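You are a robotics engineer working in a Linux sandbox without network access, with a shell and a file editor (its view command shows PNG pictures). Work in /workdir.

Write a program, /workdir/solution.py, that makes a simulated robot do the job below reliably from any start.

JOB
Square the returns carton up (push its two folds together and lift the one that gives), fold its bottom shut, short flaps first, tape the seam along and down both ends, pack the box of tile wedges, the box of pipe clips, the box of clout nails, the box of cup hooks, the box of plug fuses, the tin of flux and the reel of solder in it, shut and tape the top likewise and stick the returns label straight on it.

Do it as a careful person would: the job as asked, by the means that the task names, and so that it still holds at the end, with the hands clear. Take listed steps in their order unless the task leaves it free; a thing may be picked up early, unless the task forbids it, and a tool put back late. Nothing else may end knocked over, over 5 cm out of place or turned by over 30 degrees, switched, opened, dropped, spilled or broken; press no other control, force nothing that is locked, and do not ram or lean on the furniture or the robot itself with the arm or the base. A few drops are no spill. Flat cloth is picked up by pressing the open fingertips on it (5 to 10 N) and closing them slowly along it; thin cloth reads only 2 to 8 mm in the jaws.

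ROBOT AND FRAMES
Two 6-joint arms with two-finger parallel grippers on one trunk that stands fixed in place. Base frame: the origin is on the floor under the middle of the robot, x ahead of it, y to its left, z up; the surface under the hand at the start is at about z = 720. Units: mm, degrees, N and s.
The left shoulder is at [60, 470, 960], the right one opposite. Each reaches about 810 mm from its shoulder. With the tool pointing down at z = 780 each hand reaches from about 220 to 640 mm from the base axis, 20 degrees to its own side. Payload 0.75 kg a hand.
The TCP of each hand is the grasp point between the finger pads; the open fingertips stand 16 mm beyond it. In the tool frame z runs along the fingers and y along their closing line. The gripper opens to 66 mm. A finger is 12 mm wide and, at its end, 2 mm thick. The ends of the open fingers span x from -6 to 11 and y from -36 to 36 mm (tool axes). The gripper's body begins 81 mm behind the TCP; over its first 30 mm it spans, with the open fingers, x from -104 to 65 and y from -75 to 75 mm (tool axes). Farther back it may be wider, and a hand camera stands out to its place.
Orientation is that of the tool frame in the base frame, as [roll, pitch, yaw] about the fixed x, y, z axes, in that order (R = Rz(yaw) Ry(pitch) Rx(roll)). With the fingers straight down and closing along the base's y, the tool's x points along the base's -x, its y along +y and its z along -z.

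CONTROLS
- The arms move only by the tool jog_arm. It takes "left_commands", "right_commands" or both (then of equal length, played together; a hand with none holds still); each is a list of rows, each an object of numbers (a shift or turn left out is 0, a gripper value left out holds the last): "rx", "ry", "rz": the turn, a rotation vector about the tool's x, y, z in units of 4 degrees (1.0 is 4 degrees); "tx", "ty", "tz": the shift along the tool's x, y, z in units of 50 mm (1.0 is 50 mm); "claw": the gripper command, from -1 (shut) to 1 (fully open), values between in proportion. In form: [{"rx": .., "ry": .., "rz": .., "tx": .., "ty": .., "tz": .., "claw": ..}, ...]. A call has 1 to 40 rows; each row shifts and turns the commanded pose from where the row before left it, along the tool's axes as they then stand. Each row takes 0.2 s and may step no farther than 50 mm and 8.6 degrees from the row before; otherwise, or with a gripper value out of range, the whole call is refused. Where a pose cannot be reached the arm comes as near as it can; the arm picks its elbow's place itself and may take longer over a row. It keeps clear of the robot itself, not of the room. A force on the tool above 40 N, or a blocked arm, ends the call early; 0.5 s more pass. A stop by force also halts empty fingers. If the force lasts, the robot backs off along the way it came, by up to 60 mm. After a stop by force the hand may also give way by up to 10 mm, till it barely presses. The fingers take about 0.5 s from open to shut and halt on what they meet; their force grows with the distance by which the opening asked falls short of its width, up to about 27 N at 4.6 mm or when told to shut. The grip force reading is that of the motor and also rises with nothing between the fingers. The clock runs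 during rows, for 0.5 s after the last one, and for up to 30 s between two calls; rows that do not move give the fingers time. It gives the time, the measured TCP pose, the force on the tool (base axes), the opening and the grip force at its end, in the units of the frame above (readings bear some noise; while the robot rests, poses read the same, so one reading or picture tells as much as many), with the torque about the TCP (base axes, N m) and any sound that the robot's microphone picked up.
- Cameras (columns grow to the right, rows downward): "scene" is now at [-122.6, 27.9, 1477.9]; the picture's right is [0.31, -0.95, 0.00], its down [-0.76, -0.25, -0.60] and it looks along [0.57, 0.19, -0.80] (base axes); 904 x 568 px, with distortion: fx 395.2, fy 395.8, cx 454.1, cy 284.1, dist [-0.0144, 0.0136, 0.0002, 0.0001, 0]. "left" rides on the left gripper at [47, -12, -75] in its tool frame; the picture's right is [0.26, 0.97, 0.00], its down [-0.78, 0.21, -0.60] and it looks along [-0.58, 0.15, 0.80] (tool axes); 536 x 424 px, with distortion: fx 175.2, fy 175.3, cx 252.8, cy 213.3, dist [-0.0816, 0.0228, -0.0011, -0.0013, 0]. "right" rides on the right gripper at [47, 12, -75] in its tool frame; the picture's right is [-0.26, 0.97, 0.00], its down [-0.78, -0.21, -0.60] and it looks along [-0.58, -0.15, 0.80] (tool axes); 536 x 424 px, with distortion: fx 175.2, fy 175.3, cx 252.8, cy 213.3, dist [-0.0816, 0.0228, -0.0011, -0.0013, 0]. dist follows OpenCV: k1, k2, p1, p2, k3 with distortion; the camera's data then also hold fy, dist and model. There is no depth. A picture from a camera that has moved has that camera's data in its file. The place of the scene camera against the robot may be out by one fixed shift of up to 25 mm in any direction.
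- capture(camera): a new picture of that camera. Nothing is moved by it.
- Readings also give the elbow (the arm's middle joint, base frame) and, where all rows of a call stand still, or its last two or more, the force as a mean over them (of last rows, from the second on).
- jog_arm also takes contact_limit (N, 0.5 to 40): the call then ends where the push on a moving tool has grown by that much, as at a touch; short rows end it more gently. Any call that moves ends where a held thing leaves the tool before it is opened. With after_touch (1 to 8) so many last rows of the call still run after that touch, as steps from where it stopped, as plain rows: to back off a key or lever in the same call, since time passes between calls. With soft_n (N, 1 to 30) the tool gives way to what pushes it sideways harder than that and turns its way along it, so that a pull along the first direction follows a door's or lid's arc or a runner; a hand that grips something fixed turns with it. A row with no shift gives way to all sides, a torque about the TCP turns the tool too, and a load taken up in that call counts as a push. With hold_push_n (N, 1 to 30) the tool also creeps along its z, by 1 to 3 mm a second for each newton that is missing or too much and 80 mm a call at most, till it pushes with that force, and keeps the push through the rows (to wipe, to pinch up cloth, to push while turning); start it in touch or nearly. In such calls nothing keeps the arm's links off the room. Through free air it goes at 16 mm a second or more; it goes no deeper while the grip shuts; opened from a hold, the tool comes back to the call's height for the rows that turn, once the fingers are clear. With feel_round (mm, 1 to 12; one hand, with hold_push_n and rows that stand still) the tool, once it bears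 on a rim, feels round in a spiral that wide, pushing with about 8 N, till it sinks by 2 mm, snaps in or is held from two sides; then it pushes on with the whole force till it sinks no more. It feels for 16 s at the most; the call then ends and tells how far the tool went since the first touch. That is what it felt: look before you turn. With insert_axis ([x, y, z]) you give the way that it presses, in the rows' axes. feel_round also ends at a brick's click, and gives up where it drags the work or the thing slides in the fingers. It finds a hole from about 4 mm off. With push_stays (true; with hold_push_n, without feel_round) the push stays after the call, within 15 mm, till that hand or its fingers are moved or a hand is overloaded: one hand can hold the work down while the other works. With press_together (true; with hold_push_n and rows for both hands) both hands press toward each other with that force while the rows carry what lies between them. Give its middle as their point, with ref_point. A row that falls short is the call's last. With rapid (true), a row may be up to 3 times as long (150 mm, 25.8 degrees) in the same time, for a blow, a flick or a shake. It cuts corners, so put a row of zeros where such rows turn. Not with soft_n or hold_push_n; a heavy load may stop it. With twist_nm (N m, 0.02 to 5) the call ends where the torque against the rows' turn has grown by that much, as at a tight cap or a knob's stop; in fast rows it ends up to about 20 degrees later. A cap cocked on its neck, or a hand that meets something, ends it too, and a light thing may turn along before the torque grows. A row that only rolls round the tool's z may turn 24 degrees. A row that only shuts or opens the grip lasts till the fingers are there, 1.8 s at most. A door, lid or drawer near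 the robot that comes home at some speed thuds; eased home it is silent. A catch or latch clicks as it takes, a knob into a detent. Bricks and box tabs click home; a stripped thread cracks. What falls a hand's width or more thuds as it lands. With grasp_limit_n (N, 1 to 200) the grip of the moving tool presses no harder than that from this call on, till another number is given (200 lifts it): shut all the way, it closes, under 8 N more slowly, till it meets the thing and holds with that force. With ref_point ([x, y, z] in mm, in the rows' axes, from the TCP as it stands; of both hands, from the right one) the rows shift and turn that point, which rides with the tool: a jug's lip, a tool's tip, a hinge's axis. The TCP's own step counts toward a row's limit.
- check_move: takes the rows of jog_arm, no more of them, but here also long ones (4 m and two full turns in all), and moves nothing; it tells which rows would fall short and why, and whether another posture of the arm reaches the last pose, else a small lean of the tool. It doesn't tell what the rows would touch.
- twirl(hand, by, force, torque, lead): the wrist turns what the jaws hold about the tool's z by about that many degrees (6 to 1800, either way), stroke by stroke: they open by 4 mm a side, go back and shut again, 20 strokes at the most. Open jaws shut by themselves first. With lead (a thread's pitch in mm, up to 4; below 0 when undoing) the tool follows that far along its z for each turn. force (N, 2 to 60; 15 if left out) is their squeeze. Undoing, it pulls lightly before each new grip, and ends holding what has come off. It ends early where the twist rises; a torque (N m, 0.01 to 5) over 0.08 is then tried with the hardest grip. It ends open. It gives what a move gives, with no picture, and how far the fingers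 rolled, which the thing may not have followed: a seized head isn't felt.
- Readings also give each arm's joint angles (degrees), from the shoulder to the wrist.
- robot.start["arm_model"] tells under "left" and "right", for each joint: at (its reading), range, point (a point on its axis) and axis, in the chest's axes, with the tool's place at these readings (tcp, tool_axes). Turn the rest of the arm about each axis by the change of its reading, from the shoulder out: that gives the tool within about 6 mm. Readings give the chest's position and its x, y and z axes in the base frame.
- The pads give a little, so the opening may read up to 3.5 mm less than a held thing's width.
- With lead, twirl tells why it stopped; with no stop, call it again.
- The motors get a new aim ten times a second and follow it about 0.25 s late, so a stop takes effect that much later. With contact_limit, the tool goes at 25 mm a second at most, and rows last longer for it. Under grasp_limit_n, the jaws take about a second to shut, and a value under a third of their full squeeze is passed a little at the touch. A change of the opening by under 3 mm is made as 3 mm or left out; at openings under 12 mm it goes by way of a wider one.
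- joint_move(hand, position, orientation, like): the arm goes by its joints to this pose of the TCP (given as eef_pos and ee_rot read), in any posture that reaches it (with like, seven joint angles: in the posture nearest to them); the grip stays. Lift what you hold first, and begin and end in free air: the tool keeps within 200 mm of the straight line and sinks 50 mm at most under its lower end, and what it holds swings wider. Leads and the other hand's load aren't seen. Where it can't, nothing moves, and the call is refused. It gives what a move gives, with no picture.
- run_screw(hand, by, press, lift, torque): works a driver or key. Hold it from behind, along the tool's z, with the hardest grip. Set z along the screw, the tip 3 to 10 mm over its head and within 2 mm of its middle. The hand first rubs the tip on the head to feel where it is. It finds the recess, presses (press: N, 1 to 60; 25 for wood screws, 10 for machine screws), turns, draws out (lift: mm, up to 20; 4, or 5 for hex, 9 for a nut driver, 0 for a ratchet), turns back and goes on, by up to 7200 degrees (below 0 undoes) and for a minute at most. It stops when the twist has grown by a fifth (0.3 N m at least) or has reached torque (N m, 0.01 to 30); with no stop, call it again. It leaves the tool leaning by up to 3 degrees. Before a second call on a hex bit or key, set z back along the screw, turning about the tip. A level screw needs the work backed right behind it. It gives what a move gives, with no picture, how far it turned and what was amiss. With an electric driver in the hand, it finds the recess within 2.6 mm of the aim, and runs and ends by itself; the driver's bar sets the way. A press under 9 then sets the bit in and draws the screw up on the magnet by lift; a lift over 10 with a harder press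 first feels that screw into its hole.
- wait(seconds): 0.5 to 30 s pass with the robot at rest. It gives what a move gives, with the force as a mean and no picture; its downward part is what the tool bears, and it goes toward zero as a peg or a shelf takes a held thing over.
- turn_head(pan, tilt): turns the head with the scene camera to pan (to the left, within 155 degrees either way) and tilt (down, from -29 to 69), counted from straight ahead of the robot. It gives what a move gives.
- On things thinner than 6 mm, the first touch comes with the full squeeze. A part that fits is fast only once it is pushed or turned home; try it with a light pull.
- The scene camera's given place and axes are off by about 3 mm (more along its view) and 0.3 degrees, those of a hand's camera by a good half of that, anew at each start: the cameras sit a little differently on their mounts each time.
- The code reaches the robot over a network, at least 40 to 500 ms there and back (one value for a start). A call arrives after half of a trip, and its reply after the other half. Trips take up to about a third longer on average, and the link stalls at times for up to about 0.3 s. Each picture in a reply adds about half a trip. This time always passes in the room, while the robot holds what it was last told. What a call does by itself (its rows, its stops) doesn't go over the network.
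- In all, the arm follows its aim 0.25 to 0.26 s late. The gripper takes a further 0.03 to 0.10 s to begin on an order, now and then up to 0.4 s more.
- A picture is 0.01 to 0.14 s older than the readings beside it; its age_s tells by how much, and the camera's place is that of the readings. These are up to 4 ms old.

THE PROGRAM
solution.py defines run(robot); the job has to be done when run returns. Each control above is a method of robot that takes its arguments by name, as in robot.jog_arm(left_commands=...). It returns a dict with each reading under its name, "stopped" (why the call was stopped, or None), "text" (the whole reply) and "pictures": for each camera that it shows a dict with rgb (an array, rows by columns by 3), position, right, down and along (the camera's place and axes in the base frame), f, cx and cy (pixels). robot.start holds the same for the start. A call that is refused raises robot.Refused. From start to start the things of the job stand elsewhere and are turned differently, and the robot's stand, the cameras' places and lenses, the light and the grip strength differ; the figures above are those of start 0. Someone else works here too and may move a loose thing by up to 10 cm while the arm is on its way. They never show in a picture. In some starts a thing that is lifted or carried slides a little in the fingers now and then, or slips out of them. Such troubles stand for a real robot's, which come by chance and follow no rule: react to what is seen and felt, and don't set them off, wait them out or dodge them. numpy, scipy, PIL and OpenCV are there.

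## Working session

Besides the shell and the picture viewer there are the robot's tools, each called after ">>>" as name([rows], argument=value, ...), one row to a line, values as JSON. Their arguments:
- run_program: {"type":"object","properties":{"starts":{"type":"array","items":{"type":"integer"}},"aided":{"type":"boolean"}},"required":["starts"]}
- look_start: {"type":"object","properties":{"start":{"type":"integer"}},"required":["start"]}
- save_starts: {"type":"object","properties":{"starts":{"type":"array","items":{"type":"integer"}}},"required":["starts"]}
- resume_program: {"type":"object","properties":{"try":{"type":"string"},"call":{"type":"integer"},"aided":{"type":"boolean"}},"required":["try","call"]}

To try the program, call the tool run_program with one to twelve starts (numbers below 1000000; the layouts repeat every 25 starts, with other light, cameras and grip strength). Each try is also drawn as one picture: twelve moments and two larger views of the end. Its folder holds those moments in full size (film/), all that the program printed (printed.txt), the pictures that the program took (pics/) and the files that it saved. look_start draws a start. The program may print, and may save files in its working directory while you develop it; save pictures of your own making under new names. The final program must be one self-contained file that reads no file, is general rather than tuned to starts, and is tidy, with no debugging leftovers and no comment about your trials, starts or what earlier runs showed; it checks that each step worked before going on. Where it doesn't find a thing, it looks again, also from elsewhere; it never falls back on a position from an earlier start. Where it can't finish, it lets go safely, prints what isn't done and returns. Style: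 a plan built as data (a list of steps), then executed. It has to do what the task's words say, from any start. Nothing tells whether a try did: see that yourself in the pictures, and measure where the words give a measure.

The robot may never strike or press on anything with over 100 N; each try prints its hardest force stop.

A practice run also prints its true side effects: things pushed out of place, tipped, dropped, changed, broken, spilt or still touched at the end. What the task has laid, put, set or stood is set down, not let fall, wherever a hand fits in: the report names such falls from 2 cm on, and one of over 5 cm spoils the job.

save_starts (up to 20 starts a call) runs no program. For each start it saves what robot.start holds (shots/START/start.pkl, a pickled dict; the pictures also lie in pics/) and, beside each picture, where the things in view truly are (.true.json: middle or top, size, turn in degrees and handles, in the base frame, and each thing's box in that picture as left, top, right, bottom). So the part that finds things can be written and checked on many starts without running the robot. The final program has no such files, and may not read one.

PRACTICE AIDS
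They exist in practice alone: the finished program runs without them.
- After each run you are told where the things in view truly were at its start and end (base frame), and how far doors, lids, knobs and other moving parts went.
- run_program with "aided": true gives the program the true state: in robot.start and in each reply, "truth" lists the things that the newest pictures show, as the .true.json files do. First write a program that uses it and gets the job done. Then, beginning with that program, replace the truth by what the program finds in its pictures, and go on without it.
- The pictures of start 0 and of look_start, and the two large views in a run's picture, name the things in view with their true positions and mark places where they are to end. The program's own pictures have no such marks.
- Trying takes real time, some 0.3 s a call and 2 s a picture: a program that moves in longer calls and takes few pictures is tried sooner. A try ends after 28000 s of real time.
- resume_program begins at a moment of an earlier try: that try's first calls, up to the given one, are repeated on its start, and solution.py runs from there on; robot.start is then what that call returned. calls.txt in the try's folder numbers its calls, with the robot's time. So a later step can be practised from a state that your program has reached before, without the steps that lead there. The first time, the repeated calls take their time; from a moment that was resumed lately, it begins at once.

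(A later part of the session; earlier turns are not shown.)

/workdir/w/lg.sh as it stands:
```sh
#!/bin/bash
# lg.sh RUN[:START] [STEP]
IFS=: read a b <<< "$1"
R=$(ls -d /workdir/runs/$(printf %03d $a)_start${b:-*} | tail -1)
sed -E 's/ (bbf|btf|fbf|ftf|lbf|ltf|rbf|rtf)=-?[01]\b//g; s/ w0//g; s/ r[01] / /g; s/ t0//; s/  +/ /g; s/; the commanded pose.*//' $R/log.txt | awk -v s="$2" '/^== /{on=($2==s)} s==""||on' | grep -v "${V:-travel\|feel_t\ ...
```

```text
truly, at the start (base frame, mm): box of tile wedges middle [490.0, 319.0, 738.0], turned 22.0 degrees; returns carton inside top [263.0, -15.0, 808.0], turned -81.0 degrees; box of pipe clips middle [307.0, 271.0, 737.0], turned -166.0 degrees; box of clout nails middle [350.0, 359.0, 736.0], turned -95.0 degrees; box of cup hooks middle [274.0, 368.0, 734.0], turned -71.0 degrees; box of plug fuses middle [610.0, 153.0, 731.0], turned 16.0 degrees; tin of flux middle [597.0, 298.0, 737.0], turned -162.0 degrees; reel of solder middle [485.0, 209.0, 734.0], turned 25.0 degrees; returns label middle [711.0, -259.0, 795.0], turned -77.0 degrees; returns carton left wall middle [301.0, 27.0, 729.0], turned to 2.0 degrees (shut 90.0, open 0.0); returns carton back wall middle [334.0, -176.0, 732.0], turned to 178.0 degrees (shut 90.0, open 0.0); returns carton front bottom flap middle [214.0, -23.0, 722.0], turned to 0.0 degrees (shut 90.0, open 0.0); returns carton left bottom flap middle [212.0, 12.0, 729.0], turned to 0.0 degrees (shut 90.0, open 0.0); returns carton back bottom flap middle [242.0, -191.0, 732.0], turned to 0.0 degrees (shut 90.0, open 0.0); returns carton left top flap middle [390.0, 41.0, 729.0], turned to 0.0 degrees (shut 90.0, open 0.0); returns carton front top flap middle [400.0, 7.0, 722.0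], turned to 0.0 degrees (shut 90.0, open 0.0)
truly, at the end (base frame, mm): returns carton middle [456.0, 24.0, 772.0], turned -27.0 degrees; reel of solder middle [438.0, -23.0, 767.0], turned 34.0 degrees; returns label middle [395.0, -91.0, 825.0], turned -117.0 degrees; red tape gun middle [478.0, -344.0, 749.0], turned -9.0 degrees; returns carton back wall middle [381.0, -133.0, 772.0], turned to 91.9 degrees (shut 90.0, open 0.0)
truly, parts that move: returns carton left wall turns from 90 (shut) to 0 (open) degrees: 2 at the start, 2 to 135 on the way, 88.1 at the end; returns carton back wall turns from 90 (shut) to 0 (open) degrees: 178 at the start, 45 to 178 on the way, 91.9 at the end; returns carton front bottom flap turns from 90 (shut) to 0 (open) degrees: 0 at the start, -1.5 to 90.3 on the way, 90 at the end; returns carton left bottom flap turns from 90 (shut) to 0 (open) degrees: 0 at the start, 0 to 149.9 on the way, 89.7 at the end; returns carton back bottom flap turns from 90 (shut) to 0 (open) degrees: 0 at the start, -4.3 to 90.3 on the way, 90 at the end; returns carton left top flap turns from 90 (shut) to 0 (open) degrees: 0 at the start, 0 to 141 on the way, 90 at the end; returns carton front top flap turns from 90 (shut) to 0 (open) degrees: 0 at the start, 0 to 90.3 on the way, 90.2 at the end; returns carton back top flap turns from 90 (shut) to 0 (open) degrees: 0 at the start, -0.8 to 90.3 on the way, 90 at the end
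pack the box of tile wedges: the grip has missed the box of tile wedges
done

start 222: the program ran to its end; ended at 1223 s after 412 calls; force stops 0; side effects: none; picture: runs/112_start222/film.png
truly, at the start (base frame, mm): returns carton middle [390.0, 25.0, 722.0], turned -90.0 degrees; box of tile wedges middle [628.0, 104.0, 738.0], turned 7.0 degrees; returns carton inside top [345.0, 25.0, 808.0], turned -90.0 degrees; box of pipe clips middle [264.0, 228.0, 737.0], turned 49.0 degrees; box of clout nails middle [357.0, 407.0, 736.0], turned -176.0 degrees; box of cup hooks middle [274.0, 394.0, 734.0], turned 109.0 degrees; box of plug fuses middle [506.0, 284.0, 731.0], turned 103.0 degrees; tin of flux middle [501.0, 398.0, 737.0], turned 55.0 degrees; reel of solder middle [628.0, 247.0, 734.0], turned -166.0 degrees; returns label middle [615.0, -295.0, 795.0], turned -90.0 degrees; returns carton back wall middle [390.0, -145.0, 732.0], turned to 178.0 degrees (shut 90.0, open 0.0); returns carton front bottom flap middle [296.0, 25.0, 722.0], turned to 0.0 degrees (shut 90.0, open 0.0); returns carton left wall middle [390.0, 60.0, 729.0], turned to 2.0 degrees (shut 90.0, open 0.0); returns carton back bottom flap middle [296.0, -145.0, 732.0], turned to 0.0 degrees (shut 90.0, open 0.0); returns carton left bottom flap middle [300.0, 60.0, 729.0], turned to 0.0 degrees (shut 90.0, open 0.0); returns carton front top flap middle [484.0, 25.0, 722.0], turned to 0.0 degrees (shut 90.0, open 0.0)
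truly, at the end (base frame, mm): returns carton middle [459.0, 15.0, 772.0], turned -28.0 degrees; reel of solder middle [440.0, -32.0, 767.0], turned 180.0 degrees; returns label middle [401.0, -103.0, 825.0], turned -119.0 degrees; red tape gun middle [430.0, -421.0, 749.0], turned 8.0 degrees; returns carton back wall middle [381.0, -140.0, 772.0], turned to 91.8 degrees (shut 90.0, open 0.0); returns carton back top flap middle [401.0, -102.0, 823.0], turned to 90.1 degrees (shut 90.0, open 0.0)
truly, parts that move: returns carton back wall turns from 90 (shut) to 0 (open) degrees: 178 at the start, 45 to 178 on the way, 91.8 at the end; returns carton front bottom flap turns from 90 (shut) to 0 (open) degrees: 0 at the start, -1.5 to 90.3 on the way, 90 at the end; returns carton left wall turns from 90 (shut) to 0 (open) degrees: 2 at the start, 2 to 135 on the way, 88.2 at the end; returns carton back bottom flap turns from 90 (shut) to 0 (open) degrees: 0 at the start, -6.4 to 90.3 on the way, 90 at the end; returns carton left bottom flap turns from 90 (shut) to 0 (open) degrees: 0 at the start, 0 to 145.4 on the way, 89.7 at the end; returns carton front top flap turns from 90 (shut) to 0 (open) degrees: 0 at the start, -0.2 to 90.3 on the way, 90.2 at the end; returns carton left top flap turns from 90 (shut) to 0 (open) degrees: 0 at the start, 0 to 141.6 on the way, 90 at the end; returns carton back top flap turns from 90 (shut) to 0 (open) degrees: 0 at the start, -0.6 to 90.3 on the way, 90.1 at the end
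done

start 218: the program ran to its end; ended at 1290 s after 430 calls; force stops 0; side effects: none; picture: runs/112_start218/film.png
truly, at the start (base frame, mm): returns carton middle [477.0, 30.0, 722.0], turned -101.0 degrees; box of tile wedges middle [655.0, 295.0, 738.0], turned -175.0 degrees; returns carton inside top [433.0, 38.0, 808.0], turned -101.0 degrees; box of pipe clips middle [316.0, 328.0, 737.0], turned 131.0 degrees; box of clout nails middle [403.0, 447.0, 736.0], turned 36.0 degrees; box of cup hooks middle [502.0, 398.0, 734.0], turned -58.0 degrees; box of plug fuses middle [588.0, 413.0, 731.0], turned -121.0 degrees; tin of flux middle [677.0, 173.0, 737.0], turned 131.0 degrees; reel of solder middle [512.0, 298.0, 734.0], turned 117.0 degrees; returns label middle [665.0, -245.0, 795.0], turned -90.0 degrees; returns carton back bottom flap middle [354.0, -120.0, 732.0], turned to 0.0 degrees (shut 90.0, open 0.0); returns carton front bottom flap middle [385.0, 47.0, 722.0], turned to 0.0 degrees (shut 90.0, open 0.0); returns carton left bottom flap middle [395.0, 81.0, 729.0], turned to 0.0 degrees (shut 90.0, open 0.0); returns carton right bottom flap middle [351.0, -155.0, 725.0], turned to -0.0 degrees (shut 90.0, open 0.0); returns carton back wall middle [446.0, -137.0, 732.0], turned to 178.0 degrees (shut 90.0, open 0.0); returns carton left wall middle [484.0, 64.0, 729.0], turned to 2.0 degrees (shut 90.0, open 0.0)
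truly, at the end (base frame, mm): returns carton middle [443.0, 20.0, 772.0], turned -28.0 degrees; reel of solder middle [426.0, -30.0, 767.0], turned 101.0 degrees; returns label middle [388.0, -99.0, 825.0], turned -119.0 degrees; red tape gun middle [482.0, -375.0, 749.0], turned 7.0 degrees; returns carton back wall middle [367.0, -136.0, 772.0], turned to 91.8 degrees (shut 90.0, open 0.0); returns carton back top flap middle [387.0, -98.0, 823.0], turned to 90.0 degrees (shut 90.0, open 0.0)
truly, parts that move: returns carton back bottom flap turns from 90 (shut) to 0 (open) degrees: 0 at the start, -5.8 to 90.3 on the way, 90 at the end; returns carton front bottom flap turns from 90 (shut) to 0 (open) degrees: 0 at the start, -1.5 to 90.3 on the way, 90 at the end; returns carton left bottom flap turns from 90 (shut) to 0 (open) degrees: 0 at the start, 0 to 145.9 on the way, 89.7 at the end; returns carton right bottom flap turns from 90 (shut) to 0 (open) degrees: -0 at the start, -0 to 148.8 on the way, 89.7 at the end; returns carton back wall turns from 90 (shut) to 0 (open) degrees: 178 at the start, 45 to 178 on the way, 91.8 at the end; returns carton left wall turns from 90 (shut) to 0 (open) degrees: 2 at the start, 2 to 135 on the way, 88.2 at the end; returns carton left top flap turns from 90 (shut) to 0 (open) degrees: 0 at the start, 0 to 141.4 on the way, 90 at the end; returns carton front top flap turns from 90 (shut) to 0 (open) degrees: 0 at the start, -0.2 to 90.3 on the way, 90.2 at the end
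pack the box of pipe clips: the box of pipe clips has not got to its place
done

start 220: the program ran to its end; ended at 1488 s after 474 calls; force stops 1, the hardest at 40 N; side effects: none; picture: runs/112_start220/film.png
truly, at the start (base frame, mm): returns carton middle [329.0, 11.0, 722.0], turned -88.0 degrees; box of tile wedges middle [434.0, 236.0, 738.0], turned 92.0 degrees; returns carton inside top [285.0, 9.0, 808.0], turned -88.0 degrees; box of pipe clips middle [295.0, 248.0, 737.0], turned -156.0 degrees; box of clout nails middle [416.0, 351.0, 736.0], turned -171.0 degrees; box of cup hooks middle [307.0, 368.0, 734.0], turned -60.0 degrees; box of plug fuses middle [552.0, 350.0, 731.0], turned 67.0 degrees; tin of flux middle [569.0, 253.0, 737.0], turned -105.0 degrees; reel of solder middle [589.0, 110.0, 734.0], turned 4.0 degrees; returns label middle [712.0, -249.0, 795.0], turned -87.0 degrees; returns carton back wall middle [336.0, -159.0, 732.0], turned to 178.0 degrees (shut 90.0, open 0.0); returns carton left wall middle [328.0, 46.0, 729.0], turned to 2.0 degrees (shut 90.0, open 0.0); returns carton front top flap middle [423.0, 14.0, 722.0], turned to 0.0 degrees (shut 90.0, open 0.0); returns carton left top flap middle [418.0, 49.0, 729.0], turned to 0.0 degrees (shut 90.0, open 0.0); returns carton back top flap middle [430.0, -155.0, 732.0], turned to 0.0 degrees (shut 90.0, open 0.0); returns carton front bottom flap middle [236.0, 7.0, 722.0], turned to 0.0 degrees (shut 90.0, open 0.0)
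truly, at the end (base frame, mm): returns carton middle [451.0, 18.0, 772.0], turned -28.0 degrees; reel of solder middle [432.0, -30.0, 767.0], turned 27.0 degrees; returns label middle [393.0, -98.0, 825.0], turned -117.0 degrees; red tape gun middle [541.0, -420.0, 749.0], turned 15.0 degrees; returns carton back wall middle [375.0, -138.0, 772.0], turned to 91.8 degrees (shut 90.0, open 0.0); returns carton back top flap middle [395.0, -100.0, 823.0], turned to 90.1 degrees (shut 90.0, open 0.0)
truly, parts that move: returns carton back wall turns from 90 (shut) to 0 (open) degrees: 178 at the start, 45 to 178 on the way, 91.8 at the end; returns carton left wall turns from 90 (shut) to 0 (open) degrees: 2 at the start, 2 to 135 on the way, 88.2 at the end; returns carton front top flap turns from 90 (shut) to 0 (open) degrees: 0 at the start, 0 to 90.3 on the way, 90.2 at the end; returns carton left top flap turns from 90 (shut) to 0 (open) degrees: 0 at the start, 0 to 140.9 on the way, 90 at the end; returns carton back top flap turns from 90 (shut) to 0 (open) degrees: 0 at the start, -0.3 to 90.3 on the way, 90.1 at the end; returns carton front bottom flap turns from 90 (shut) to 0 (open) degrees: 0 at the start, -1.5 to 90.3 on the way, 90 at the end; returns carton back bottom flap turns from 90 (shut) to 0 (open) degrees: 0 at the start, -3.1 to 90.3 on the way, 90 at the end; returns carton left bottom flap turns from 90 (shut) to 0 (open) degrees: 0 at the start, 0 to 144.3 on the way, 89.7 at the end
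square the carton up: stopped in row 9 (left hand): the force on the tool passed its limit at 40 N (the readings are from after the stop); the commanded pose is now the measured one
pack the box of tile wedges: the grip has missed the box of tile wedges
tape the top: the tape does not cover the seam
done

start 223: the program ran to its end; ended at 1666 s after 533 calls; force stops 0; side effects: none; picture: runs/112_start223/film.png
truly, at the start (base frame, mm): returns carton middle [397.0, -17.0, 722.0], turned -95.0 degrees; box of tile wedges middle [331.0, 373.0, 738.0], turned 72.0 degrees; returns carton inside top [353.0, -13.0, 808.0], turned -95.0 degrees; box of pipe clips middle [265.0, 270.0, 737.0], turned -27.0 degrees; box of clout nails middle [363.0, 238.0, 736.0], turned 118.0 degrees; box of cup hooks middle [581.0, 244.0, 734.0], turned -53.0 degrees; box of plug fuses middle [478.0, 238.0, 731.0], turned -150.0 degrees; tin of flux middle [522.0, 341.0, 737.0], turned 135.0 degrees; reel of solder middle [615.0, 60.0, 734.0], turned 101.0 degrees; returns label middle [638.0, -261.0, 795.0], turned -89.0 degrees; returns carton front bottom flap middle [304.0, -9.0, 722.0], turned to 0.0 degrees (shut 90.0, open 0.0); returns carton back bottom flap middle [289.0, -178.0, 732.0], turned to 0.0 degrees (shut 90.0, open 0.0); returns carton left bottom flap middle [310.0, 26.0, 729.0], turned to 0.0 degrees (shut 90.0, open 0.0); returns carton back wall middle [382.0, -186.0, 732.0], turned to 178.0 degrees (shut 90.0, open 0.0); returns carton left wall middle [400.0, 18.0, 729.0], turned to 2.0 degrees (shut 90.0, open 0.0); returns carton front top flap middle [491.0, -25.0, 722.0], turned to 0.0 degrees (shut 90.0, open 0.0)
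truly, at the end (base frame, mm): returns carton middle [454.0, 22.0, 772.0], turned -27.0 degrees; reel of solder middle [436.0, -27.0, 767.0], turned 103.0 degrees; returns label middle [396.0, -97.0, 825.0], turned -118.0 degrees; red tape gun middle [432.0, -371.0, 749.0], turned 5.0 degrees; returns carton back wall middle [379.0, -135.0, 772.0], turned to 92.1 degrees (shut 90.0, open 0.0); returns carton back top flap middle [399.0, -97.0, 823.0], turned to 90.1 degrees (shut 90.0, open 0.0)
truly, parts that move: returns carton front bottom flap turns from 90 (shut) to 0 (open) degrees: 0 at the start, -1.5 to 90.3 on the way, 90 at the end; returns carton back bottom flap turns from 90 (shut) to 0 (open) degrees: 0 at the start, -5.7 to 90.3 on the way, 90 at the end; returns carton left bottom flap turns from 90 (shut) to 0 (open) degrees: 0 at the start, 0 to 149.2 on the way, 89.7 at the end; returns carton back wall turns from 90 (shut) to 0 (open) degrees: 178 at the start, 45 to 178 on the way, 92.1 at the end; returns carton left wall turns from 90 (shut) to 0 (open) degrees: 2 at the start, 2 to 135 on the way, 87.9 at the end; returns carton front top flap turns from 90 (shut) to 0 (open) degrees: 0 at the start, -0.2 to 90.3 on the way, 90.2 at the end; returns carton back top flap turns from 90 (shut) to 0 (open) degrees: 0 at the start, -0.8 to 90.3 on the way, 90.1 at the end; returns carton left top flap turns from 90 (shut) to 0 (open) degrees: 0 at the start, 0 to 142.8 on the way, 90 at the end
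find the things: the box of pipe clips is nowhere to be seen
pack the box of clout nails: stopped in row 5 (left hand): the held thing left the tool; the commanded pose is now the measured one
done

start 213: the program ran to its end; ended at 1817 s after 629 calls; force stops 2, the hardest at 43 N; side effects: none; picture: runs/112_start213/film.png
truly, at the start (base frame, mm): returns carton middle [420.0, -93.0, 722.0], turned -105.0 degrees; box of tile wedges middle [274.0, 129.0, 738.0], turned 123.0 degrees; returns carton inside top [377.0, -82.0, 808.0], turned -105.0 degrees; box of pipe clips middle [385.0, 272.0, 737.0], turned -141.0 degrees; box of clout nails middle [612.0, 283.0, 736.0], turned -97.0 degrees; box of cup hooks middle [255.0, 258.0, 734.0], turned 52.0 degrees; box of plug fuses middle [516.0, 266.0, 731.0], turned 97.0 degrees; tin of flux middle [373.0, 170.0, 737.0], turned 97.0 degrees; reel of solder middle [620.0, -99.0, 734.0], turned -152.0 degrees; returns label middle [622.0, -388.0, 795.0], turned -91.0 degrees; returns carton back wall middle [376.0, -257.0, 732.0], turned to 178.0 degrees (shut 90.0, open 0.0); returns carton back bottom flap middle [285.0, -233.0, 732.0], turned to 0.0 degrees (shut 90.0, open 0.0); returns carton left wall middle [429.0, -59.0, 729.0], turned to 2.0 degrees (shut 90.0, open 0.0); returns carton back top flap middle [467.0, -282.0, 732.0], turned to 0.0 degrees (shut 90.0, open 0.0); returns carton front bottom flap middle [329.0, -69.0, 722.0], turned to 0.0 degrees (shut 90.0, open 0.0); returns carton left bottom flap middle [342.0, -36.0, 729.0], turned to 0.0 degrees (shut 90.0, open 0.0)
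truly, at the end (base frame, mm): returns carton middle [454.0, 18.0, 772.0], turned -28.0 degrees; tin of flux middle [392.0, -114.0, 774.0], turned 140.0 degrees; reel of solder middle [434.0, -33.0, 767.0], turned 169.0 degrees; returns label middle [398.0, -98.0, 825.0], turned -118.0 degrees; red tape gun middle [487.0, -549.0, 749.0], turned -2.0 degrees; returns carton back wall middle [376.0, -138.0, 772.0], turned to 91.1 degrees (shut 90.0, open 0.0); returns carton back top flap middle [396.0, -99.0, 823.0], turned to 90.0 degrees (shut 90.0, open 0.0)
truly, parts that move: returns carton back wall turns from 90 (shut) to 0 (open) degrees: 178 at the start, 45 to 178 on the way, 91.1 at the end; returns carton back bottom flap turns from 90 (shut) to 0 (open) degrees: 0 at the start, -4.9 to 90.3 on the way, 90 at the end; returns carton left wall turns from 90 (shut) to 0 (open) degrees: 2 at the start, 2 to 135 on the way, 88.9 at the end; returns carton back top flap turns from 90 (shut) to 0 (open) degrees: 0 at the start, -0.4 to 90.3 on the way, 90 at the end; returns carton front bottom flap turns from 90 (shut) to 0 (open) degrees: 0 at the start, -1.5 to 90.3 on the way, 90 at the end; returns carton left bottom flap turns from 90 (shut) to 0 (open) degrees: 0 at the start, 0 to 146.1 on the way, 89.7 at the end; returns carton left top flap turns from 90 (shut) to 0 (open) degrees: 0 at the start, 0 to 139.2 on the way, 90 at the end; returns carton front top flap turns from 90 (shut) to 0 (open) degrees: 0 at the start, 0 to 90.3 on the way, 90.2 at the end
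tape the bottom: the tape does not cover the seam
tape the bottom: stopped in row 10 (right hand): the held thing left the tool; the commanded pose is now the measured one
tape the bottom: stopped in row 5 (right hand): the held thing left the tool; the commanded pose is now the measured one
pack the box of clout nails: stopped in row 4 (left hand): the held thing left the tool; the commanded pose is now the measured one
tape the top: the tape does not run down the near end
tape the top: the tape does not run down the near end
done
```

```bash
cd /workdir; sed -n 1,215p src/j_tube.py
```

```text
# ---------------------------------------------------------------- squaring the carton and standing it up

VEE, FLAT, OVERBENT, NEARER = 20, 8, 133, -25
PINCH = vec(-107, 0, 87)
UNDER_SLAB = block(WORLD, (-300, -700, TABLE), (175, 700, 830))


def stop_station(pose, blocks, angle, force=0, gap=0, up=0):
    """The shut left fingertips as a stop at the left fold, and later low on the wall that rises from it."""
    c, s = cos_sin(angle)
    rise, tilt = np.interp(angle, (40, 50, 92), (-3, 16, 28)), np.interp(angle, (12, 40, 50, 92), (28, 7, 7, 46))
    point = vec(NEARER, 122 - max(rise, 0) * c + 4 * s, 1 if angle <= 40 else 4 + rise * s)
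    pitches, rolls = family((-10, 0, 10, 20), (0, 180)).T
    R = np.array([pose.R @ rot_x(-tilt) @ rot_y(-pitch) @ DOWN @ rot_z(roll) for pitch, roll in zip(pitches, rolls)])
    push = pose.R @ vec(0, -force, np.interp(angle, (8, 15, 30, 40, 50, 60, 80), (-4, -3, -3, 0, 2, -1, 0)) * (up == 0))
    return Station(tips_at(pose @ (point + (0, gap, up)), R), SHUT, push, blocks, (), np.abs(pitches) / 30)


def outer_finger(pose, blocks, angle, y, z, push):
    """The open right jaws, leaning over the carton, with the outer finger's tip at a place beside the right fold."""
    pitches = np.arange(-10, 31, 5)
    R = np.array([pose.R @ rot_x(VEE) @ rot_y(-pitch) @ DOWN for pitch in pitches])
    return Station(tips_at(pose @ (NEARER, y, z) + OPEN / 2 * R[..., 1], R), OPEN, pose.R @ push, blocks, (),
                   np.abs(pitches - min(angle, 90) / 6) / 25)


def poke_station(pose, blocks, angle, force=0, gap=0, up=0):
    """The outer finger's tip on the edge of the right fold, level with its crease, where a push opens it best."""
    c, s = cos_sin(angle)
    return outer_finger(pose, blocks, 0, -120 - 170 * c - 2 * s - gap, 2 + 170 * s + up, force * Y)


def vee_station(pose, blocks, angle, force=0, down=0, gap=0, up=0):
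    """The jaws astride the right fold: the outer finger behind it, the other's tip on top."""
    c, s = cos_sin(angle)
    lap = OPEN * cos_sin(VEE)[1]
    y = -120 - 170 * c - 3.5 * s + lap * min(c / s, math.tan(math.radians(VEE + 5))) * min(1, angle / 15)
    return outer_finger(pose, blocks, angle, y - gap, 11 + 170 * s - lap + up, vec(0, force, -down))


def squaring_paths(bench, tube, blocks):
    """Both hands push the folds together and the right one lifts its fold. It then goes on alone, well past square.

    A flat carton is first opened a little by the fingertips and let down again, so that its creases have given."""
    stop, poke, vee = (partial(station, tube.pose, blocks) for station in (stop_station, poke_station, vee_station))
    start = np.clip(tube.angle, FLAT, 92)
    left_lever = NEARER - tube.pose.local(SHOULDER['left'])[0]
    right_lever = (tube.pose @ (NEARER, -290, 0) - SHOULDER['right'])[0]
    squeeze = min(20, 8300 / left_lever, 6400 / right_lever)
    if start > FLAT:
        pairs = [(stop(start, 0, gap, up), vee(start, 0, 0, gap, up)) for gap, up in ((10, 60), (9, 12), (9, 4))]
    else:
        pairs = [(stop(2, 0, gap, up), poke(2, 0, gap, up - 6)) for gap, up in ((10, 60), (9, 12), (9, 3))]
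        pairs += [(stop(2, force, gap), poke(angle, force, gap)) for angle, force, gap in
                  ((2, 0, 9), (2, 0, 0), (2, squeeze, 0), (8, squeeze, 0), (18, squeeze, 0), (30, squeeze, 0),
                   (20, 6, 0), (FLAT, 4, 0), (FLAT, 0, 0))]
        pairs += [(stop(2), poke(FLAT, 0, 12)), (stop(2), vee(FLAT, 0, 0, 14))]
    pairs.append((stop(start), vee(start)))
    for angle in [a for a in (12, 15, 20, 25, 30, 35, 40, 45, 50, 55, 60, 70, 80, 86) if a > start] + [92]:
        force, down = np.interp(angle, (12, 20, 30, 40, 60), (10, 16, 15, 7, 4)), np.interp(angle, (50, 80, 92), (1, 3, 8))
        pairs.append((stop(angle, force * (angle < 85)), vee(angle, force, down)))
    pairs += [(stop(92, 0, gap, up), pairs[-1][1]) for gap, up in ((25, 30), (70, 90), (120, 150))]
    left, right = map(list, zip(*pairs))
    right += [vee(angle, 2, 7) for angle in (100, 110, 120, 127, OVERBENT)]
    right += [vee(angle, 1, 4) for angle in (127, 120, 110, 100, 90)]
    right += [vee(90, 0, 0, gap, up) for gap, up in ((0, 5), (40, 25), (80, 60))]
    return bench.plan_both(left, right, turn=11)


def feel_table(bench, path):
    """Lowers a hand till it sinks no more, and corrects the arm's height and its path by where that is."""
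    arm = bench.arms[path.side]
    heights = [math.inf, arm.pose.p[2]]
    while len(heights) < 10:
        bench.move(**{path.side: arm.goal.shifted(-2.5 * Z)})
        heights.append(arm.pose.p[2])
        if arm.force[2] > 11 or heights[-1] > max(heights[-3] - 1.2, arm.goal.p[2] + 3):
            break
    half = arm.width / 2 + 2
    error = np.clip((arm.pose @ family((-6, 11), (-half, half), (TIP,)))[:, 2].min() - TABLE, -6, 6)
    arm.base[2] -= error
    path.knots[:] = moved(path.side, path.knots, error * Z)


def crack(bench, paths):
    """Opens the flat carton a little and lets it down. Where it gives, the hands come nearer to each other."""
    def span():
        return bench.carton.pose.R[:, 1] @ (bench.left.pose.p - bench.right.pose.p)

    for path in paths:
        feel_table(bench, path)
    bench.tread(paths, 2, 6, 4)
    flat = span()
    bench.tread(paths, 6, 9, 4)
    gave = span() < flat - 15 and norm(bench.left.pose.p - bench.left.goal.p) < 30
    bench.tread(paths, 9, 14, 7)
    if not gave:
        raise Trouble('the folds have not given')


def sight_tube(bench):
    """Finds the lying carton's pose and angle. Once it has opened, it takes a picture from its side to tell them apart."""
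    tube, views = bench.carton, [bench.look()]
    while True:
        seen = max((fit(tube_parts, views, tube.pose.shifted(y * Y), (angle,), size=130)
                    for angle, y in family((2, 35, 65, 92), (0, -40, 40))), key=lambda f: (abs(f.shape[0]) < OVERBENT, f.weight))
        tube.pose, tube.angle = seen.pose, abs(seen.shape[0])
        if tube.angle <= FLAT or len(views) > 1:
            return
        views.append(bench.peek('left', tube.pose @ (0, 150, 60), tube.pose.R[:, 1]))


def square(bench):
    sight_tube(bench)
    if bench.carton.angle <= FLAT:
        lay_out(bench)
    bench.review()
    left, right = paths = with_room(bench, lambda blocks: squaring_paths(bench, bench.carton, blocks))
    bench.reach_for(*paths)
    bench.tread(paths, 1, 3, 8)
    if bench.carton.angle <= FLAT:
        crack(bench, paths)
    bench.tread(paths, 14 if bench.carton.angle <= FLAT else 3, len(left.knots) - 3, 8, 3)
    if bench.left.pose.p[2] < bench.left.goal.p[2] - 8:
        bench.move(8, left=bench.left.pose.shifted(bench.carton.pose.R @ (0, 25, 0)))
    bench.tread([left], -3, None, 14)
    if bench.right.pose.p[2] < bench.right.goal.p[2] - 4 and bench.right.force[2] < 3:
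        raise Trouble('the right hand has lost the fold')
    bench.tread([right], len(left.knots), -8, 10)
    bench.call('wait', seconds=10)
    bench.tread([right], -8, None, 10)
    bench.carton.angle = 92


def check_square(bench):
    sight_tube(bench)
    if abs(bench.carton.angle - 90) > 7:
        raise Trouble('the carton is not square')


def standing_path(bench, tube, blocks):
    """The right hand pinches the top wall's near flap, turns that end up and sets the carton on its site.

    Returns that path and the room that the carton takes on it."""
    shear = -85 * cos_sin(tube.angle)[0]
    site = work_sites(bench)[0].shifted(-9 * X)
    start, turn = tube.pose @ (0, shear, 0), wrap(yaw_of(site) - 270 - yaw_of(tube.pose))
    drawn = max(start[0], 375), start[1]
    ways = family((340, 370, 400), (-200, -160, -120), (0.3, 0.45, 0.6), (0, 18))
    ways[:, 0] += site.p[0] - 380
    pinch = tips_at(np.tile(PINCH + shear * Y, (len(ways), 1)),
                    np.array([rot_z(skew) @ frame(rot_y(3.4) @ X, x=-Y) for skew in ways[:, 3]]))

    def hanging(f, lift):
        pitch = np.interp(f, (0, 0.55), (11.6, 90))
        c, s = cos_sin(pitch)
        return stack([Pose(vec(*(np.interp(f, (0, 0.1, 0.55, 1), at) for at in zip(start, drawn, (x, y), site.p)),
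                               TABLE + HALF_TUBE * s + 88 * c + lift),
                           tube.pose.R @ rot_z(np.interp(f, (first, 1), (0, turn))) @ rot_y(pitch)) for x, y, first, _ in ways])

    cartons = [hanging(f, np.interp(f, (0, 0.1, 0.45, 0.6), (3, 10, 15, 28))) for f in np.linspace(0, 1, 15)]
    walls = family(np.linspace(-1, 1, 8), np.linspace(-1, 1, 8), (-1, 1)) * (HALF_TUBE, HALF_LENGTH, 88)
    swept = np.array([c.p[:, None] + walls @ c.R.swapaxes(1, 2) for c in cartons[1:]]).swapaxes(0, 1).reshape(len(ways), -1, 3)
    gap = gap_to_blocks(Balls(swept, np.full(swept.shape[1], 4.0)), [*blocks, SLAB])
    cost = np.where(gap > 0, 2 * np.maximum(0, 1 - gap / 20) + ways[:, 3] / 20, np.inf)
    lying = Pose(np.tile(start + 88 * Z, (len(ways), 1)), np.tile(tube.pose.R, (len(ways), 1, 1)))
    reach = [lying @ tips_at(pinch.ahead(TIP).p + d, rot_y(11.6) @ pinch.R) for d in ((-62, 0, 40), (-58, 0, 8), (0, 0, -2))]
    stations = [Station(poses, OPEN, NO_PUSH, blocks, (), cost) for poses in reach]
    stations += [Station(poses @ pinch, SHUT, NO_PUSH, blocks) for poses in cartons + [hanging(1, 12)]]
    stations += [Station(hanging(1, 0) @ pinch, SHUT, -2 * Z, blocks), Station(hanging(1, 70) @ pinch, 30, NO_PUSH, blocks)]
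    path = bench.plan('right', stations)
    low = swept[path.picks[0]][swept[path.picks[0], :, 2] < TABLE + 50]
    return path, Balls(low * (1, 1, 0) + (TABLE + 18) * Z, np.full(len(low), 22.0))


def stand(bench):
    if isinstance(bench.carton, Carton):
        return keep_site(bench, 0)
    bench.review()
    make_room(bench, standing_path(bench, bench.carton, bench.fixtures())[1])
    path, _ = standing_path(bench, bench.carton, bench.things())
    bench.reach_for(path)
    bench.tread([path], 1, 3, 10)
    bench.grip(right=SHUT)
    bench.tread([path], 3, -3, 14, 4)
    bench.tread([path], -3, -1, 6)
    bench.grip(right=30)
    bench.carton = Carton(work_sites(bench)[0], BOTTOM_UP)
    bench.tread([path], -1, None, 15)


def opening_room(bench, pose, spare):
    """The room that the carton and the hands need to square it at a pose and stand it up; None if that cannot be done."""
    fixtures, hulls = bench.fixtures(), [Tube(pose, angle).hull() for angle in (2, OVERBENT)]
    room = joined(*(ground(hull, 4 + spare) for hull in hulls))
    if gap_to_blocks(room, fixtures + [UNDER_SLAB]) < 0:
        return None
    try:
        paths = squaring_paths(bench, Tube(pose, 2), fixtures)
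        if min(path.room for path in paths) < spare / 2:
            return None
        path, swept = standing_path(bench, Tube(pose, 92), fixtures)
    except OutOfReach:
        return None
    if max(p.cost for p in (*paths, path)) > 2.2 - spare / 20:
        return None
    flat, leaning = ground(hulls[0], 10), ground(block(pose, (-HALF_TUBE, 0, 0), (HALF_TUBE, 160, 0)), 10)
    return joined(flat, leaning, swept, room_of(bench, *paths, path))


def opening_place(bench):
    """The nearest pose at which the flat carton can be opened, and the room that it takes on its way and there."""
    now = bench.carton.pose
```

```bash
cd /workdir; V='^ \[[0-9]*[slr]\]$\|back_out' W=150 w/lg.sh 112:185 3 | head -42; echo; V='^ \[[0-9]*[slr]\]$\|back_out\|travel' W=150 w/lg.sh 112:220 3 | head -40
```

```text
== 3 square the carton up n=93 t=234 cpu=50
 [94s] C 338,-8,722 y-86 bw=178
 tube 338,-9,3 0
 [95s] C 338,-8,722 y-86 bw=178
 carton 338,-9,3 -> 339,-8,3 0 q0.94
 [96s] C 338,-8,722 y-86 bw=178
 carton 339,-8,3 -> 339,-9,3 0 q0.93
97 travel L 307,127,795 e 1,-2,0 F 1,0,2 w56
98 grip L 306,127,794 e 0,-2,-1 F 1,0,2
99 travel R 329,-285,809 e -1,-1,1 F 0,0,1 w60
100 grip R 329,-285,809 e -2,-1,0 F 1,0,0 w66
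101 square L 304,129,739 e -2,1,1 F -1,2,2 R 327,-284,753 e -4,-1,1 F 0,0,2 w66
102 feel_table L 305,129,738 e -2,1,2 F -1,1,2
103 feel_table L 304,130,735 e -2,2,2 F -2,1,3
104 feel_table L 305,129,733 e -2,1,2 F -6,8,11
 felt left [-1.7 0.4 1.1]
105 feel_table R 326,-284,750 e -5,-1,1 F 0,0,2 w66
106 feel_table R 326,-284,747 e -4,-1,1 F -2,-1,1 w66
107 feel_table R 327,-284,747 e -4,-1,4 F -6,-4,13 w66
 felt right [ 1.7 -0.4 0.8]
 TROUBLE stopped in row 9 (left hand): the force on the tool passed its limit at 40 N (the readings are from after the stop)
108 crack L 305,125,735 e 0,0,0 F 0,0,0 R 328,-273,757 e 0,0,0 F 1,0,0 w66
!! square the carton up: stopped in row 9 (left hand): the force on the tool passed its limit at 40 N (the readings are from after the stop)
110 travel R 310,-469,1053 e 0,-2,1 F 1,0,-2 w66
113 travel L 319,468,1057 e 1,3,2 F 0,0,-1
 [115s] C 340,-7,722 y-86 bw=178
 tube 339,-7,4 0
 [116s] C 340,-7,722 y-86 bw=178
 carton 339,-7,4 -> 341,-8,3 0 q0.94
 [117s] C 340,-7,722 y-86 bw=178
 carton 341,-8,3 -> 341,-8,3 0 q0.93
118 travel L 309,132,792 e 2,2,-3 F 0,1,1
119 travel R 331,-282,809 e -2,2,1 F -1,0,1 w66
120 square L 306,131,736 e -2,2,-2 F -2,1,3 R 331,-282,751 e -2,1,0 F 0,0,2 w66
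121 feel_table L 307,130,736 e -1,1,0 F -4,6,9
122 feel_table L 307,129,736 e -1,1,3 F -11,16,22 w1
 felt left [-1.7 0.4 0.6]
123 feel_table R 331,-282,749 e -2,1,0 F -2,0,1 w66
124 feel_table R 330,-282,747 e -2,0,0 F -4,-2,8 w66
125 feel_table R 331,-282,747 e -1,1,3 F -8,-7,22 w66
 felt right [ 1.7 -0.4 1. ]
 TROUBLE stopped in row 9 (left hand): the force on the tool passed its limit at 43 N (the readings are from after the stop)

== 3 square the carton up n=72 t=207 cpu=44
 [73s] bw=178
 tube 339,11,2 3
 [74s] bw=178
 carton 339,11,2 -> 343,11,2 0 q0.91
 [75s] bw=178
 carton 343,11,2 -> 343,11,3 0 q0.91
78 grip R 332,-265,809 e 0,-1,1 F 0,0,1 w66
79 square L 311,148,737 e -1,0,-1 F -2,2,2 R 331,-265,750 e -1,-1,-2 F 0,0,1 w66
80 feel_table L 311,148,736 e -1,0,0 F -2,2,2
81 feel_table L 311,147,734 e 0,-1,1 F -4,7,9
82 feel_table L 311,147,733 e 0,-1,3 F -8,12,16
 felt left [-0.6 0.7 -0.8]
83 feel_table R 331,-264,748 e -1,-1,-1 F -2,-3,9 w66
84 feel_table R 331,-265,748 e 0,-1,1 F -6,-5,17 w66
 felt right [ 0.6 -0.7 1.5]
 TROUBLE stopped in row 9 (left hand): the force on the tool passed its limit at 40 N (the readings are from after the stop)
85 crack L 313,143,738 e 0,0,0 F 1,-1,1 R 333,-253,755 e 0,0,0 F -1,-1,-1 w66
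!! square the carton up: stopped in row 9 (left hand): the force on the tool passed its limit at 40 N (the readings are from after the stop)
 tube 349,16,2 0
 carton 349,16,2 -> 350,14,2 0 q0.91
 carton 350,14,2 -> 349,16,2 1 q0.91
97 square L 320,154,738 e 0,1,-1 F -2,2,2 R 334,-258,751 e 1,0,0 F 0,0,2 w66
98 feel_table L 320,154,736 e 0,1,0 F -2,4,6
99 feel_table L 320,154,736 e 1,0,3 F -8,12,18 w1
 felt left [-0.6 0.7 -1.9]
100 feel_table R 334,-258,749 e 1,0,0 F 0,1,2 w66
101 feel_table R 334,-259,747 e 0,-1,0 F -1,-2,6 w66
102 feel_table R 334,-259,747 e 1,-1,3 F -6,-7,20 w66
 felt right [ 0.6 -0.7 1.6]
103 crack L 322,147,735 e 2,3,0 F -4,26,8 R 333,-245,756 e 0,4,2 F -2,-20,6 w66
104 crack L 321,144,735 e 1,0,-1 F -2,20,3 R 337,-224,841 e 4,4,7 F 0,-17,5 w66
105 crack L 321,144,734 e 1,-1,-1 F -1,2,10 R 334,-257,759 e 1,0,1 F -1,0,2 w66
106 square L 321,154,763 e 1,1,0 F 0,1,1 R 324,-79,902 e 1,-1,-2 F -1,-6,5 w66
107 square L 315,272,913 e 0,-1,-1 F 3,-1,-1
108 square R 315,14,853 e -5,1,-6 F -3,-5,5 w66
110 square R 326,-162,964 e 0,1,0 F 3,2,-1 w66
 [113s] C 349,11,722 y-88 lw=93 rw=93
115 grip L 297,241,887 e 2,-2,1 F 0,0,1 w66
 tube 347,13,2 94
```

```bash
cd /workdir; diff <(sed -n 1,100p old/src_run106/j_tube.py) <(sed -n 1,100p src/j_tube.py) | grep '^<' | cut -c1-160; for d in runs/111_* runs/112_*; do r=$(basename $d); echo "$r $(V='zzz' W=150 w/lg.sh ${r%_*}:${r##*start} 3 | awk '/feel_table L/{l=$0} /crack L/{print l; print $0; n++} n==2{exit}' | sed -E 's/^[0-9]+ (feel_table|crack)//; s/ R [0-9].*//; s/ w[0-9]+//' | awk 'NR!=3' | tr '\n' '|')"; done
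```

```text
<     point = vec(NEARER, 122 - max(rise, 0) * c + 4 * s, np.interp(angle, (8, 15), (2, 1)) if angle <= 40 else 4 + rise * s)
<     push = pose.R @ vec(0, -force, np.interp(angle, (8, 15, 30, 40, 50, 60, 80), (0, -3, -3, 0, 2, -1, 0)) * (force > 0))
<     squeeze = min(20, 6400 / ((tube.pose @ (NEARER, -290, 0))[0] - SHOULDER['right'][0]))
<     for _ in range(7):
<         height = arm.pose.p[2]
<         if arm.force[2] > 12 or arm.pose.p[2] > height - 0.7 and arm.pose.p[2] > arm.goal.p[2] + 2:
<     gave = span() < flat - 15
< 
< 
< def sight_tube(bench):
111_start176  L 318,100,735 e 1,-2,7 F -4,6,14| L 315,95,736 e -2,1,1 F -4,22,4| L 313,93,735 e -3,-1,0 F -4,22,4|
111_start177  L 386,146,734 e 2,0,6 F -9,11,19| L 387,140,735 e 3,3,-1 F 0,22,7| L 386,138,734 e 2,1,-1 F 0,22,7|
111_start178  L 332,43,734 e 1,1,4 F -5,9,10| L 334,35,734 e 3,3,-1 F -2,27,7| L 333,33,735 e 2,0,0 F -1,22,4|
111_start179  L 382,194,735 e -1,-2,4 F -8,8,16| L 385,188,736 e 1,1,1 F -3,22,6| L 384,186,735 e 1,-1,0 F -3,18,5|
111_start180  L 394,101,735 e -1,-2,5 F -8,10,14| L 397,98,735 e 2,3,0 F -1,21,9| L 397,95,735 e 3,1,0 F 0,24,9|
111_start181  L 332,122,733 e 0,-1,2 F -4,7,12| L 336,117,734 e 2,4,-1 F -4,23,6| L 336,114,734 e 3,1,-1 F -4,21,5|
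111_start182  L 362,63,732 e 1,-1,4 F -6,9,12| L 363,56,735 e 2,2,-1 F -1,22,6| L 363,55,735 e 2,0,-1 F -1,22,8|
111_start183  L 355,38,734 e 0,-1,6 F -6,11,16| L 355,32,736 e 1,2,1 F -4,22,5| L 355,30,736 e 1,0,1 F -2,21,5|
111_start184  L 354,135,733 e 0,-1,5 F -6,10,16| L 357,130,736 e 3,3,0 F 1,22,6| L 356,128,735 e 2,1,0 F 0,23,6|
111_start185 
111_start191  L 496,127,738 e 2,-1,7 F -8,7,13| L 493,121,736 e 1,2,0 F 0,19,8| L 493,120,735 e 1,0,0 F 0,20,7|
111_start199 
112_start185  L 305,129,733 e -2,1,2 F -6,8,11| L 305,125,735 e 0,0,0 F 0,0,0| L 308,126,736 e 0,0,0 F -3,4,6|
112_start191  L 494,127,737 e 0,-1,4 F -5,3,4| L 494,121,735 e 2,1,0 F 3,17,8| L 494,120,735 e 2,0,0 F 3,16,7|
112_start199  L 356,166,734 e -1,0,4 F -8,10,16| L 357,158,735 e 0,1,-1 F 0,21,3| L 357,156,735 e 0,-1,0 F 0,21,6|
112_start213  L 434,43,733 e 0,-2,5 F -6,9,9| L 434,39,734 e 3,3,-1 F 2,19,7| L 435,37,735 e 3,1,0 F 3,18,6|
112_start215  L 370,37,735 e -1,-2,5 F -8,9,13| L 373,31,736 e 1,0,1 F -6,23,8| L 373,30,735 e 1,0,0 F -5,22,8|
112_start217  L 360,139,736 e 0,-1,5 F -10,14,22| L 361,135,738 e 0,0,0 F 0,-1,0| L 366,139,736 e 0,0,0 F -3,4,6|
112_start218  L 480,171,736 e 1,-1,5 F -9,7,13| L 480,167,735 e 3,3,0 F -4,20,8| L 481,165,735 e 3,1,0 F 0,20,6|
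112_start219  L 320,189,734 e 0,2,4 F -12,13,23| L 317,181,736 e 0,0,0 F 0,-1,0| L 309,167,736 e 0,0,0 F -3,4,8|
112_start220  L 311,147,733 e 0,-1,3 F -8,12,16| L 313,143,738 e 0,0,0 F 1,-1,1| L 322,147,735 e 2,3,0 F -4,26,8|
112_start221  L 325,170,735 e -1,-2,2 F -5,7,11| L 327,166,735 e 1,3,0 F -5,25,9| L 328,164,735 e 2,0,0 F -5,25,8|
112_start222  L 361,164,736 e -1,-1,3 F -6,7,13| L 363,158,735 e 2,2,0 F -3,24,10| L 365,157,735 e 3,1,0 F -2,22,9|
112_start223  L 373,160,734 e -1,0,3 F -8,8,15| L 376,155,735 e 2,4,0 F -5,24,12| L 376,152,736 e 2,1,1 F -4,24,9|
```

```bash
cd /workdir; V='^ \[[0-9]*[slr]\]$\|back_out\|travel\|grip\|carton' W=150 w/lg.sh 112:215 3 | head -36; echo; V='^ \[[0-9]*[slr]\]$' W=170 w/lg.sh 112:217 16 | head -40
```

```text
 [94s] C 419,-93,722 y-83 bw=178
 tube 414,-95,7 0
 [95s] C 419,-93,722 y-83 bw=178
 [96s] C 419,-93,722 y-83 bw=178
100 square L 368,38,737 e -3,-1,-2 F -3,2,2 R 417,-369,752 e -2,1,1 F 1,-1,2 w66
101 feel_table L 368,38,735 e -3,-2,0 F -1,1,2
102 feel_table L 369,37,735 e -2,-3,2 F -2,3,4
103 feel_table L 370,37,735 e -1,-2,5 F -8,9,13
 felt left [-0.6 -0. 1.2]
104 feel_table R 417,-369,749 e -2,1,1 F 0,1,1 w66
105 feel_table R 416,-369,746 e -4,1,-1 F -1,0,2 w66
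106 feel_table R 416,-369,746 e -3,1,2 F -6,-2,12 w66
 felt right [0.7 0.1 1.3]
107 crack L 373,31,736 e 1,0,1 F -6,23,8 R 415,-358,754 e -3,3,0 F 5,-16,-3 w66
108 crack L 373,30,735 e 1,0,0 F -5,22,8 R 420,-348,837 e 4,-9,3 F 3,-18,2 w66
109 crack L 373,30,735 e 1,-1,0 F 0,2,10 R 417,-369,758 e -3,-1,0 F 0,-1,2 w66
 [114s] C 422,-94,722 y-83 bw=176
 tube 417,-96,7 0
 [115s] C 422,-94,722 y-83 bw=176
 [116s] C 422,-94,722 y-83 bw=176
119 square L 371,37,738 e -3,-1,-1 F -3,2,2 R 423,-370,751 e -1,1,0 F -1,0,1 w66
120 feel_table L 372,37,735 e -3,-2,-1 F -2,3,2
121 feel_table L 371,36,734 e -3,-2,1 F -4,5,7
122 feel_table L 372,36,734 e -2,-2,4 F -7,10,12
 felt left [-0.6 -0. 1.9]
123 feel_table R 422,-371,749 e -2,0,0 F -1,0,2 w66
124 feel_table R 422,-370,747 e -2,0,1 F 0,-2,4 w66
125 feel_table R 423,-371,747 e -1,0,4 F -5,-1,14 w66
 felt right [0.7 0.1 1.2]
126 crack L 376,29,736 e 0,0,1 F -7,22,9 R 421,-357,755 e -3,5,0 F 5,-16,-1 w66
127 crack L 371,22,736 e -4,-7,1 F -1,14,5 R 416,-324,838 e -4,17,5 F 2,-8,1 w66
128 crack L 371,22,736 e -4,-7,1 F 2,-4,4 R 422,-370,758 e -2,-1,0 F -2,0,2 w66
129 square L 373,38,762 e -2,0,-1 F 2,-2,-1 R 397,-189,902 e -1,3,-2 F -1,-4,8 w66
130 square L 357,157,912 e -3,0,-1 F 2,-2,-2
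131 square R 380,-101,853 e -7,1,-6 F -4,-4,6 w66
133 square R 407,-274,963 e -1,3,-1 F 0,0,-3 w66

== 16 fold the top shut n=357 t=1034 cpu=80
 [358s] C 450,20,772 y-28 t90 bw=92
 carton 416,-58,153 -> 417,-58,153 q0.66
 carton 416,-58,153 -> 417,-59,153 q0.66
 carton 416,-58,153 -> 417,-59,153 q0.66
 carton 416,-58,153 -> 417,-58,153 q0.66
 carton 416,-58,153 -> 416,-58,153 q0.65
359 travel L 255,20,898 e -3,-4,-1 F -2,6,0 w66
360 grip L 256,19,897 e -2,-5,-2 F -2,4,-1
361 travel R 556,-172,894 e -2,2,-1 F -5,-2,-1 w66
362 grip R 559,-172,895 e 1,2,0 F -5,-4,0
363 fold_short_flaps L 352,-22,824 e 5,1,-2 F 8,-11,3 R 468,-120,825 e -14,11,-11 r2 F -5,0,3
364 fold_short_flaps L 348,-20,820 e 1,3,-6 F -2,7,5
365 fold_short_flaps L 336,-17,800 e -1,0,-3 F 6,-9,1 R 473,-126,818 e -11,7,-13 r2 F -6,2,6
367 hold_far_flap L 258,22,897 e 0,-2,-2 F 4,-7,0
368 hold_far_flap R 474,-126,817 e 1,-1,0 F -4,-5,20
369 travel L 521,52,891 e 0,-1,-2 F 1,0,2
 TROUBLE an arm fell short at row 23 (row 23: the arm would meet the other arm; short by 4.0 mm and 4.0 degrees)
370 fold_long_flap L 480,-38,873 e 0,0,0 F 2,7,6 SHORT row 23short by 4.0 mm and 4.0 degrees)
!! fold the top shut: an arm fell short at row 23 (row 23: the arm would meet the other arm; short by 4.0 mm and 4.0 degrees)
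 TROUBLE an arm fell short at row 1 (row 1: the arm would meet the other arm; short by 13.0 mm and 1.0 degrees)
371 back_out R 474,-126,817 e 0,0,0 F 0,-2,22 SHORT row 1 hort by 13.0 mm and 1.0 degrees)
372 back_out L 520,51,892 e -1,-2,-1 F 7,-7,-1
373 travel L 314,463,1051 e -3,-5,-1 F 2,-1,1
375 back_out R 557,-173,894 e -1,1,-1 F -6,-3,0
376 travel R 313,-463,1055 e 0,0,1 F 3,0,1
 [378s] C 451,19,772 y-28 t90 bw=92
 carton 417,-58,153 -> 417,-59,152 26,-7 q0.71
 carton 417,-58,153 -> 418,-59,152 26,49 q0.61
 carton 417,-58,153 -> 415,-57,152 54,0 q0.66
 carton 417,-58,153 -> 415,-58,153 25,94 q0.73
 [379s] C 451,19,772 y-28 t90 bw=92
 carton 417,-59,152 -> 415,-58,152 q0.66
 carton 417,-59,152 -> 413,-58,153 q0.68
 carton 417,-59,152 -> 416,-58,152 q0.67
 carton 417,-59,152 -> 415,-58,153 q0.66
 carton 417,-59,152 -> 331,-102,157 q-0.18
380 travel L 536,40,892 e -3,-2,0 F -4,4,0
381 fold_long_flap L 504,-30,834 e 18,18,-5 r3 F 0,4,20
 [382s] C 446,-5,772 y-33 t90 bbf=90 fbf=90 ftf=24 lbf=90 ltf=88 rbf=90 rtf=80
```

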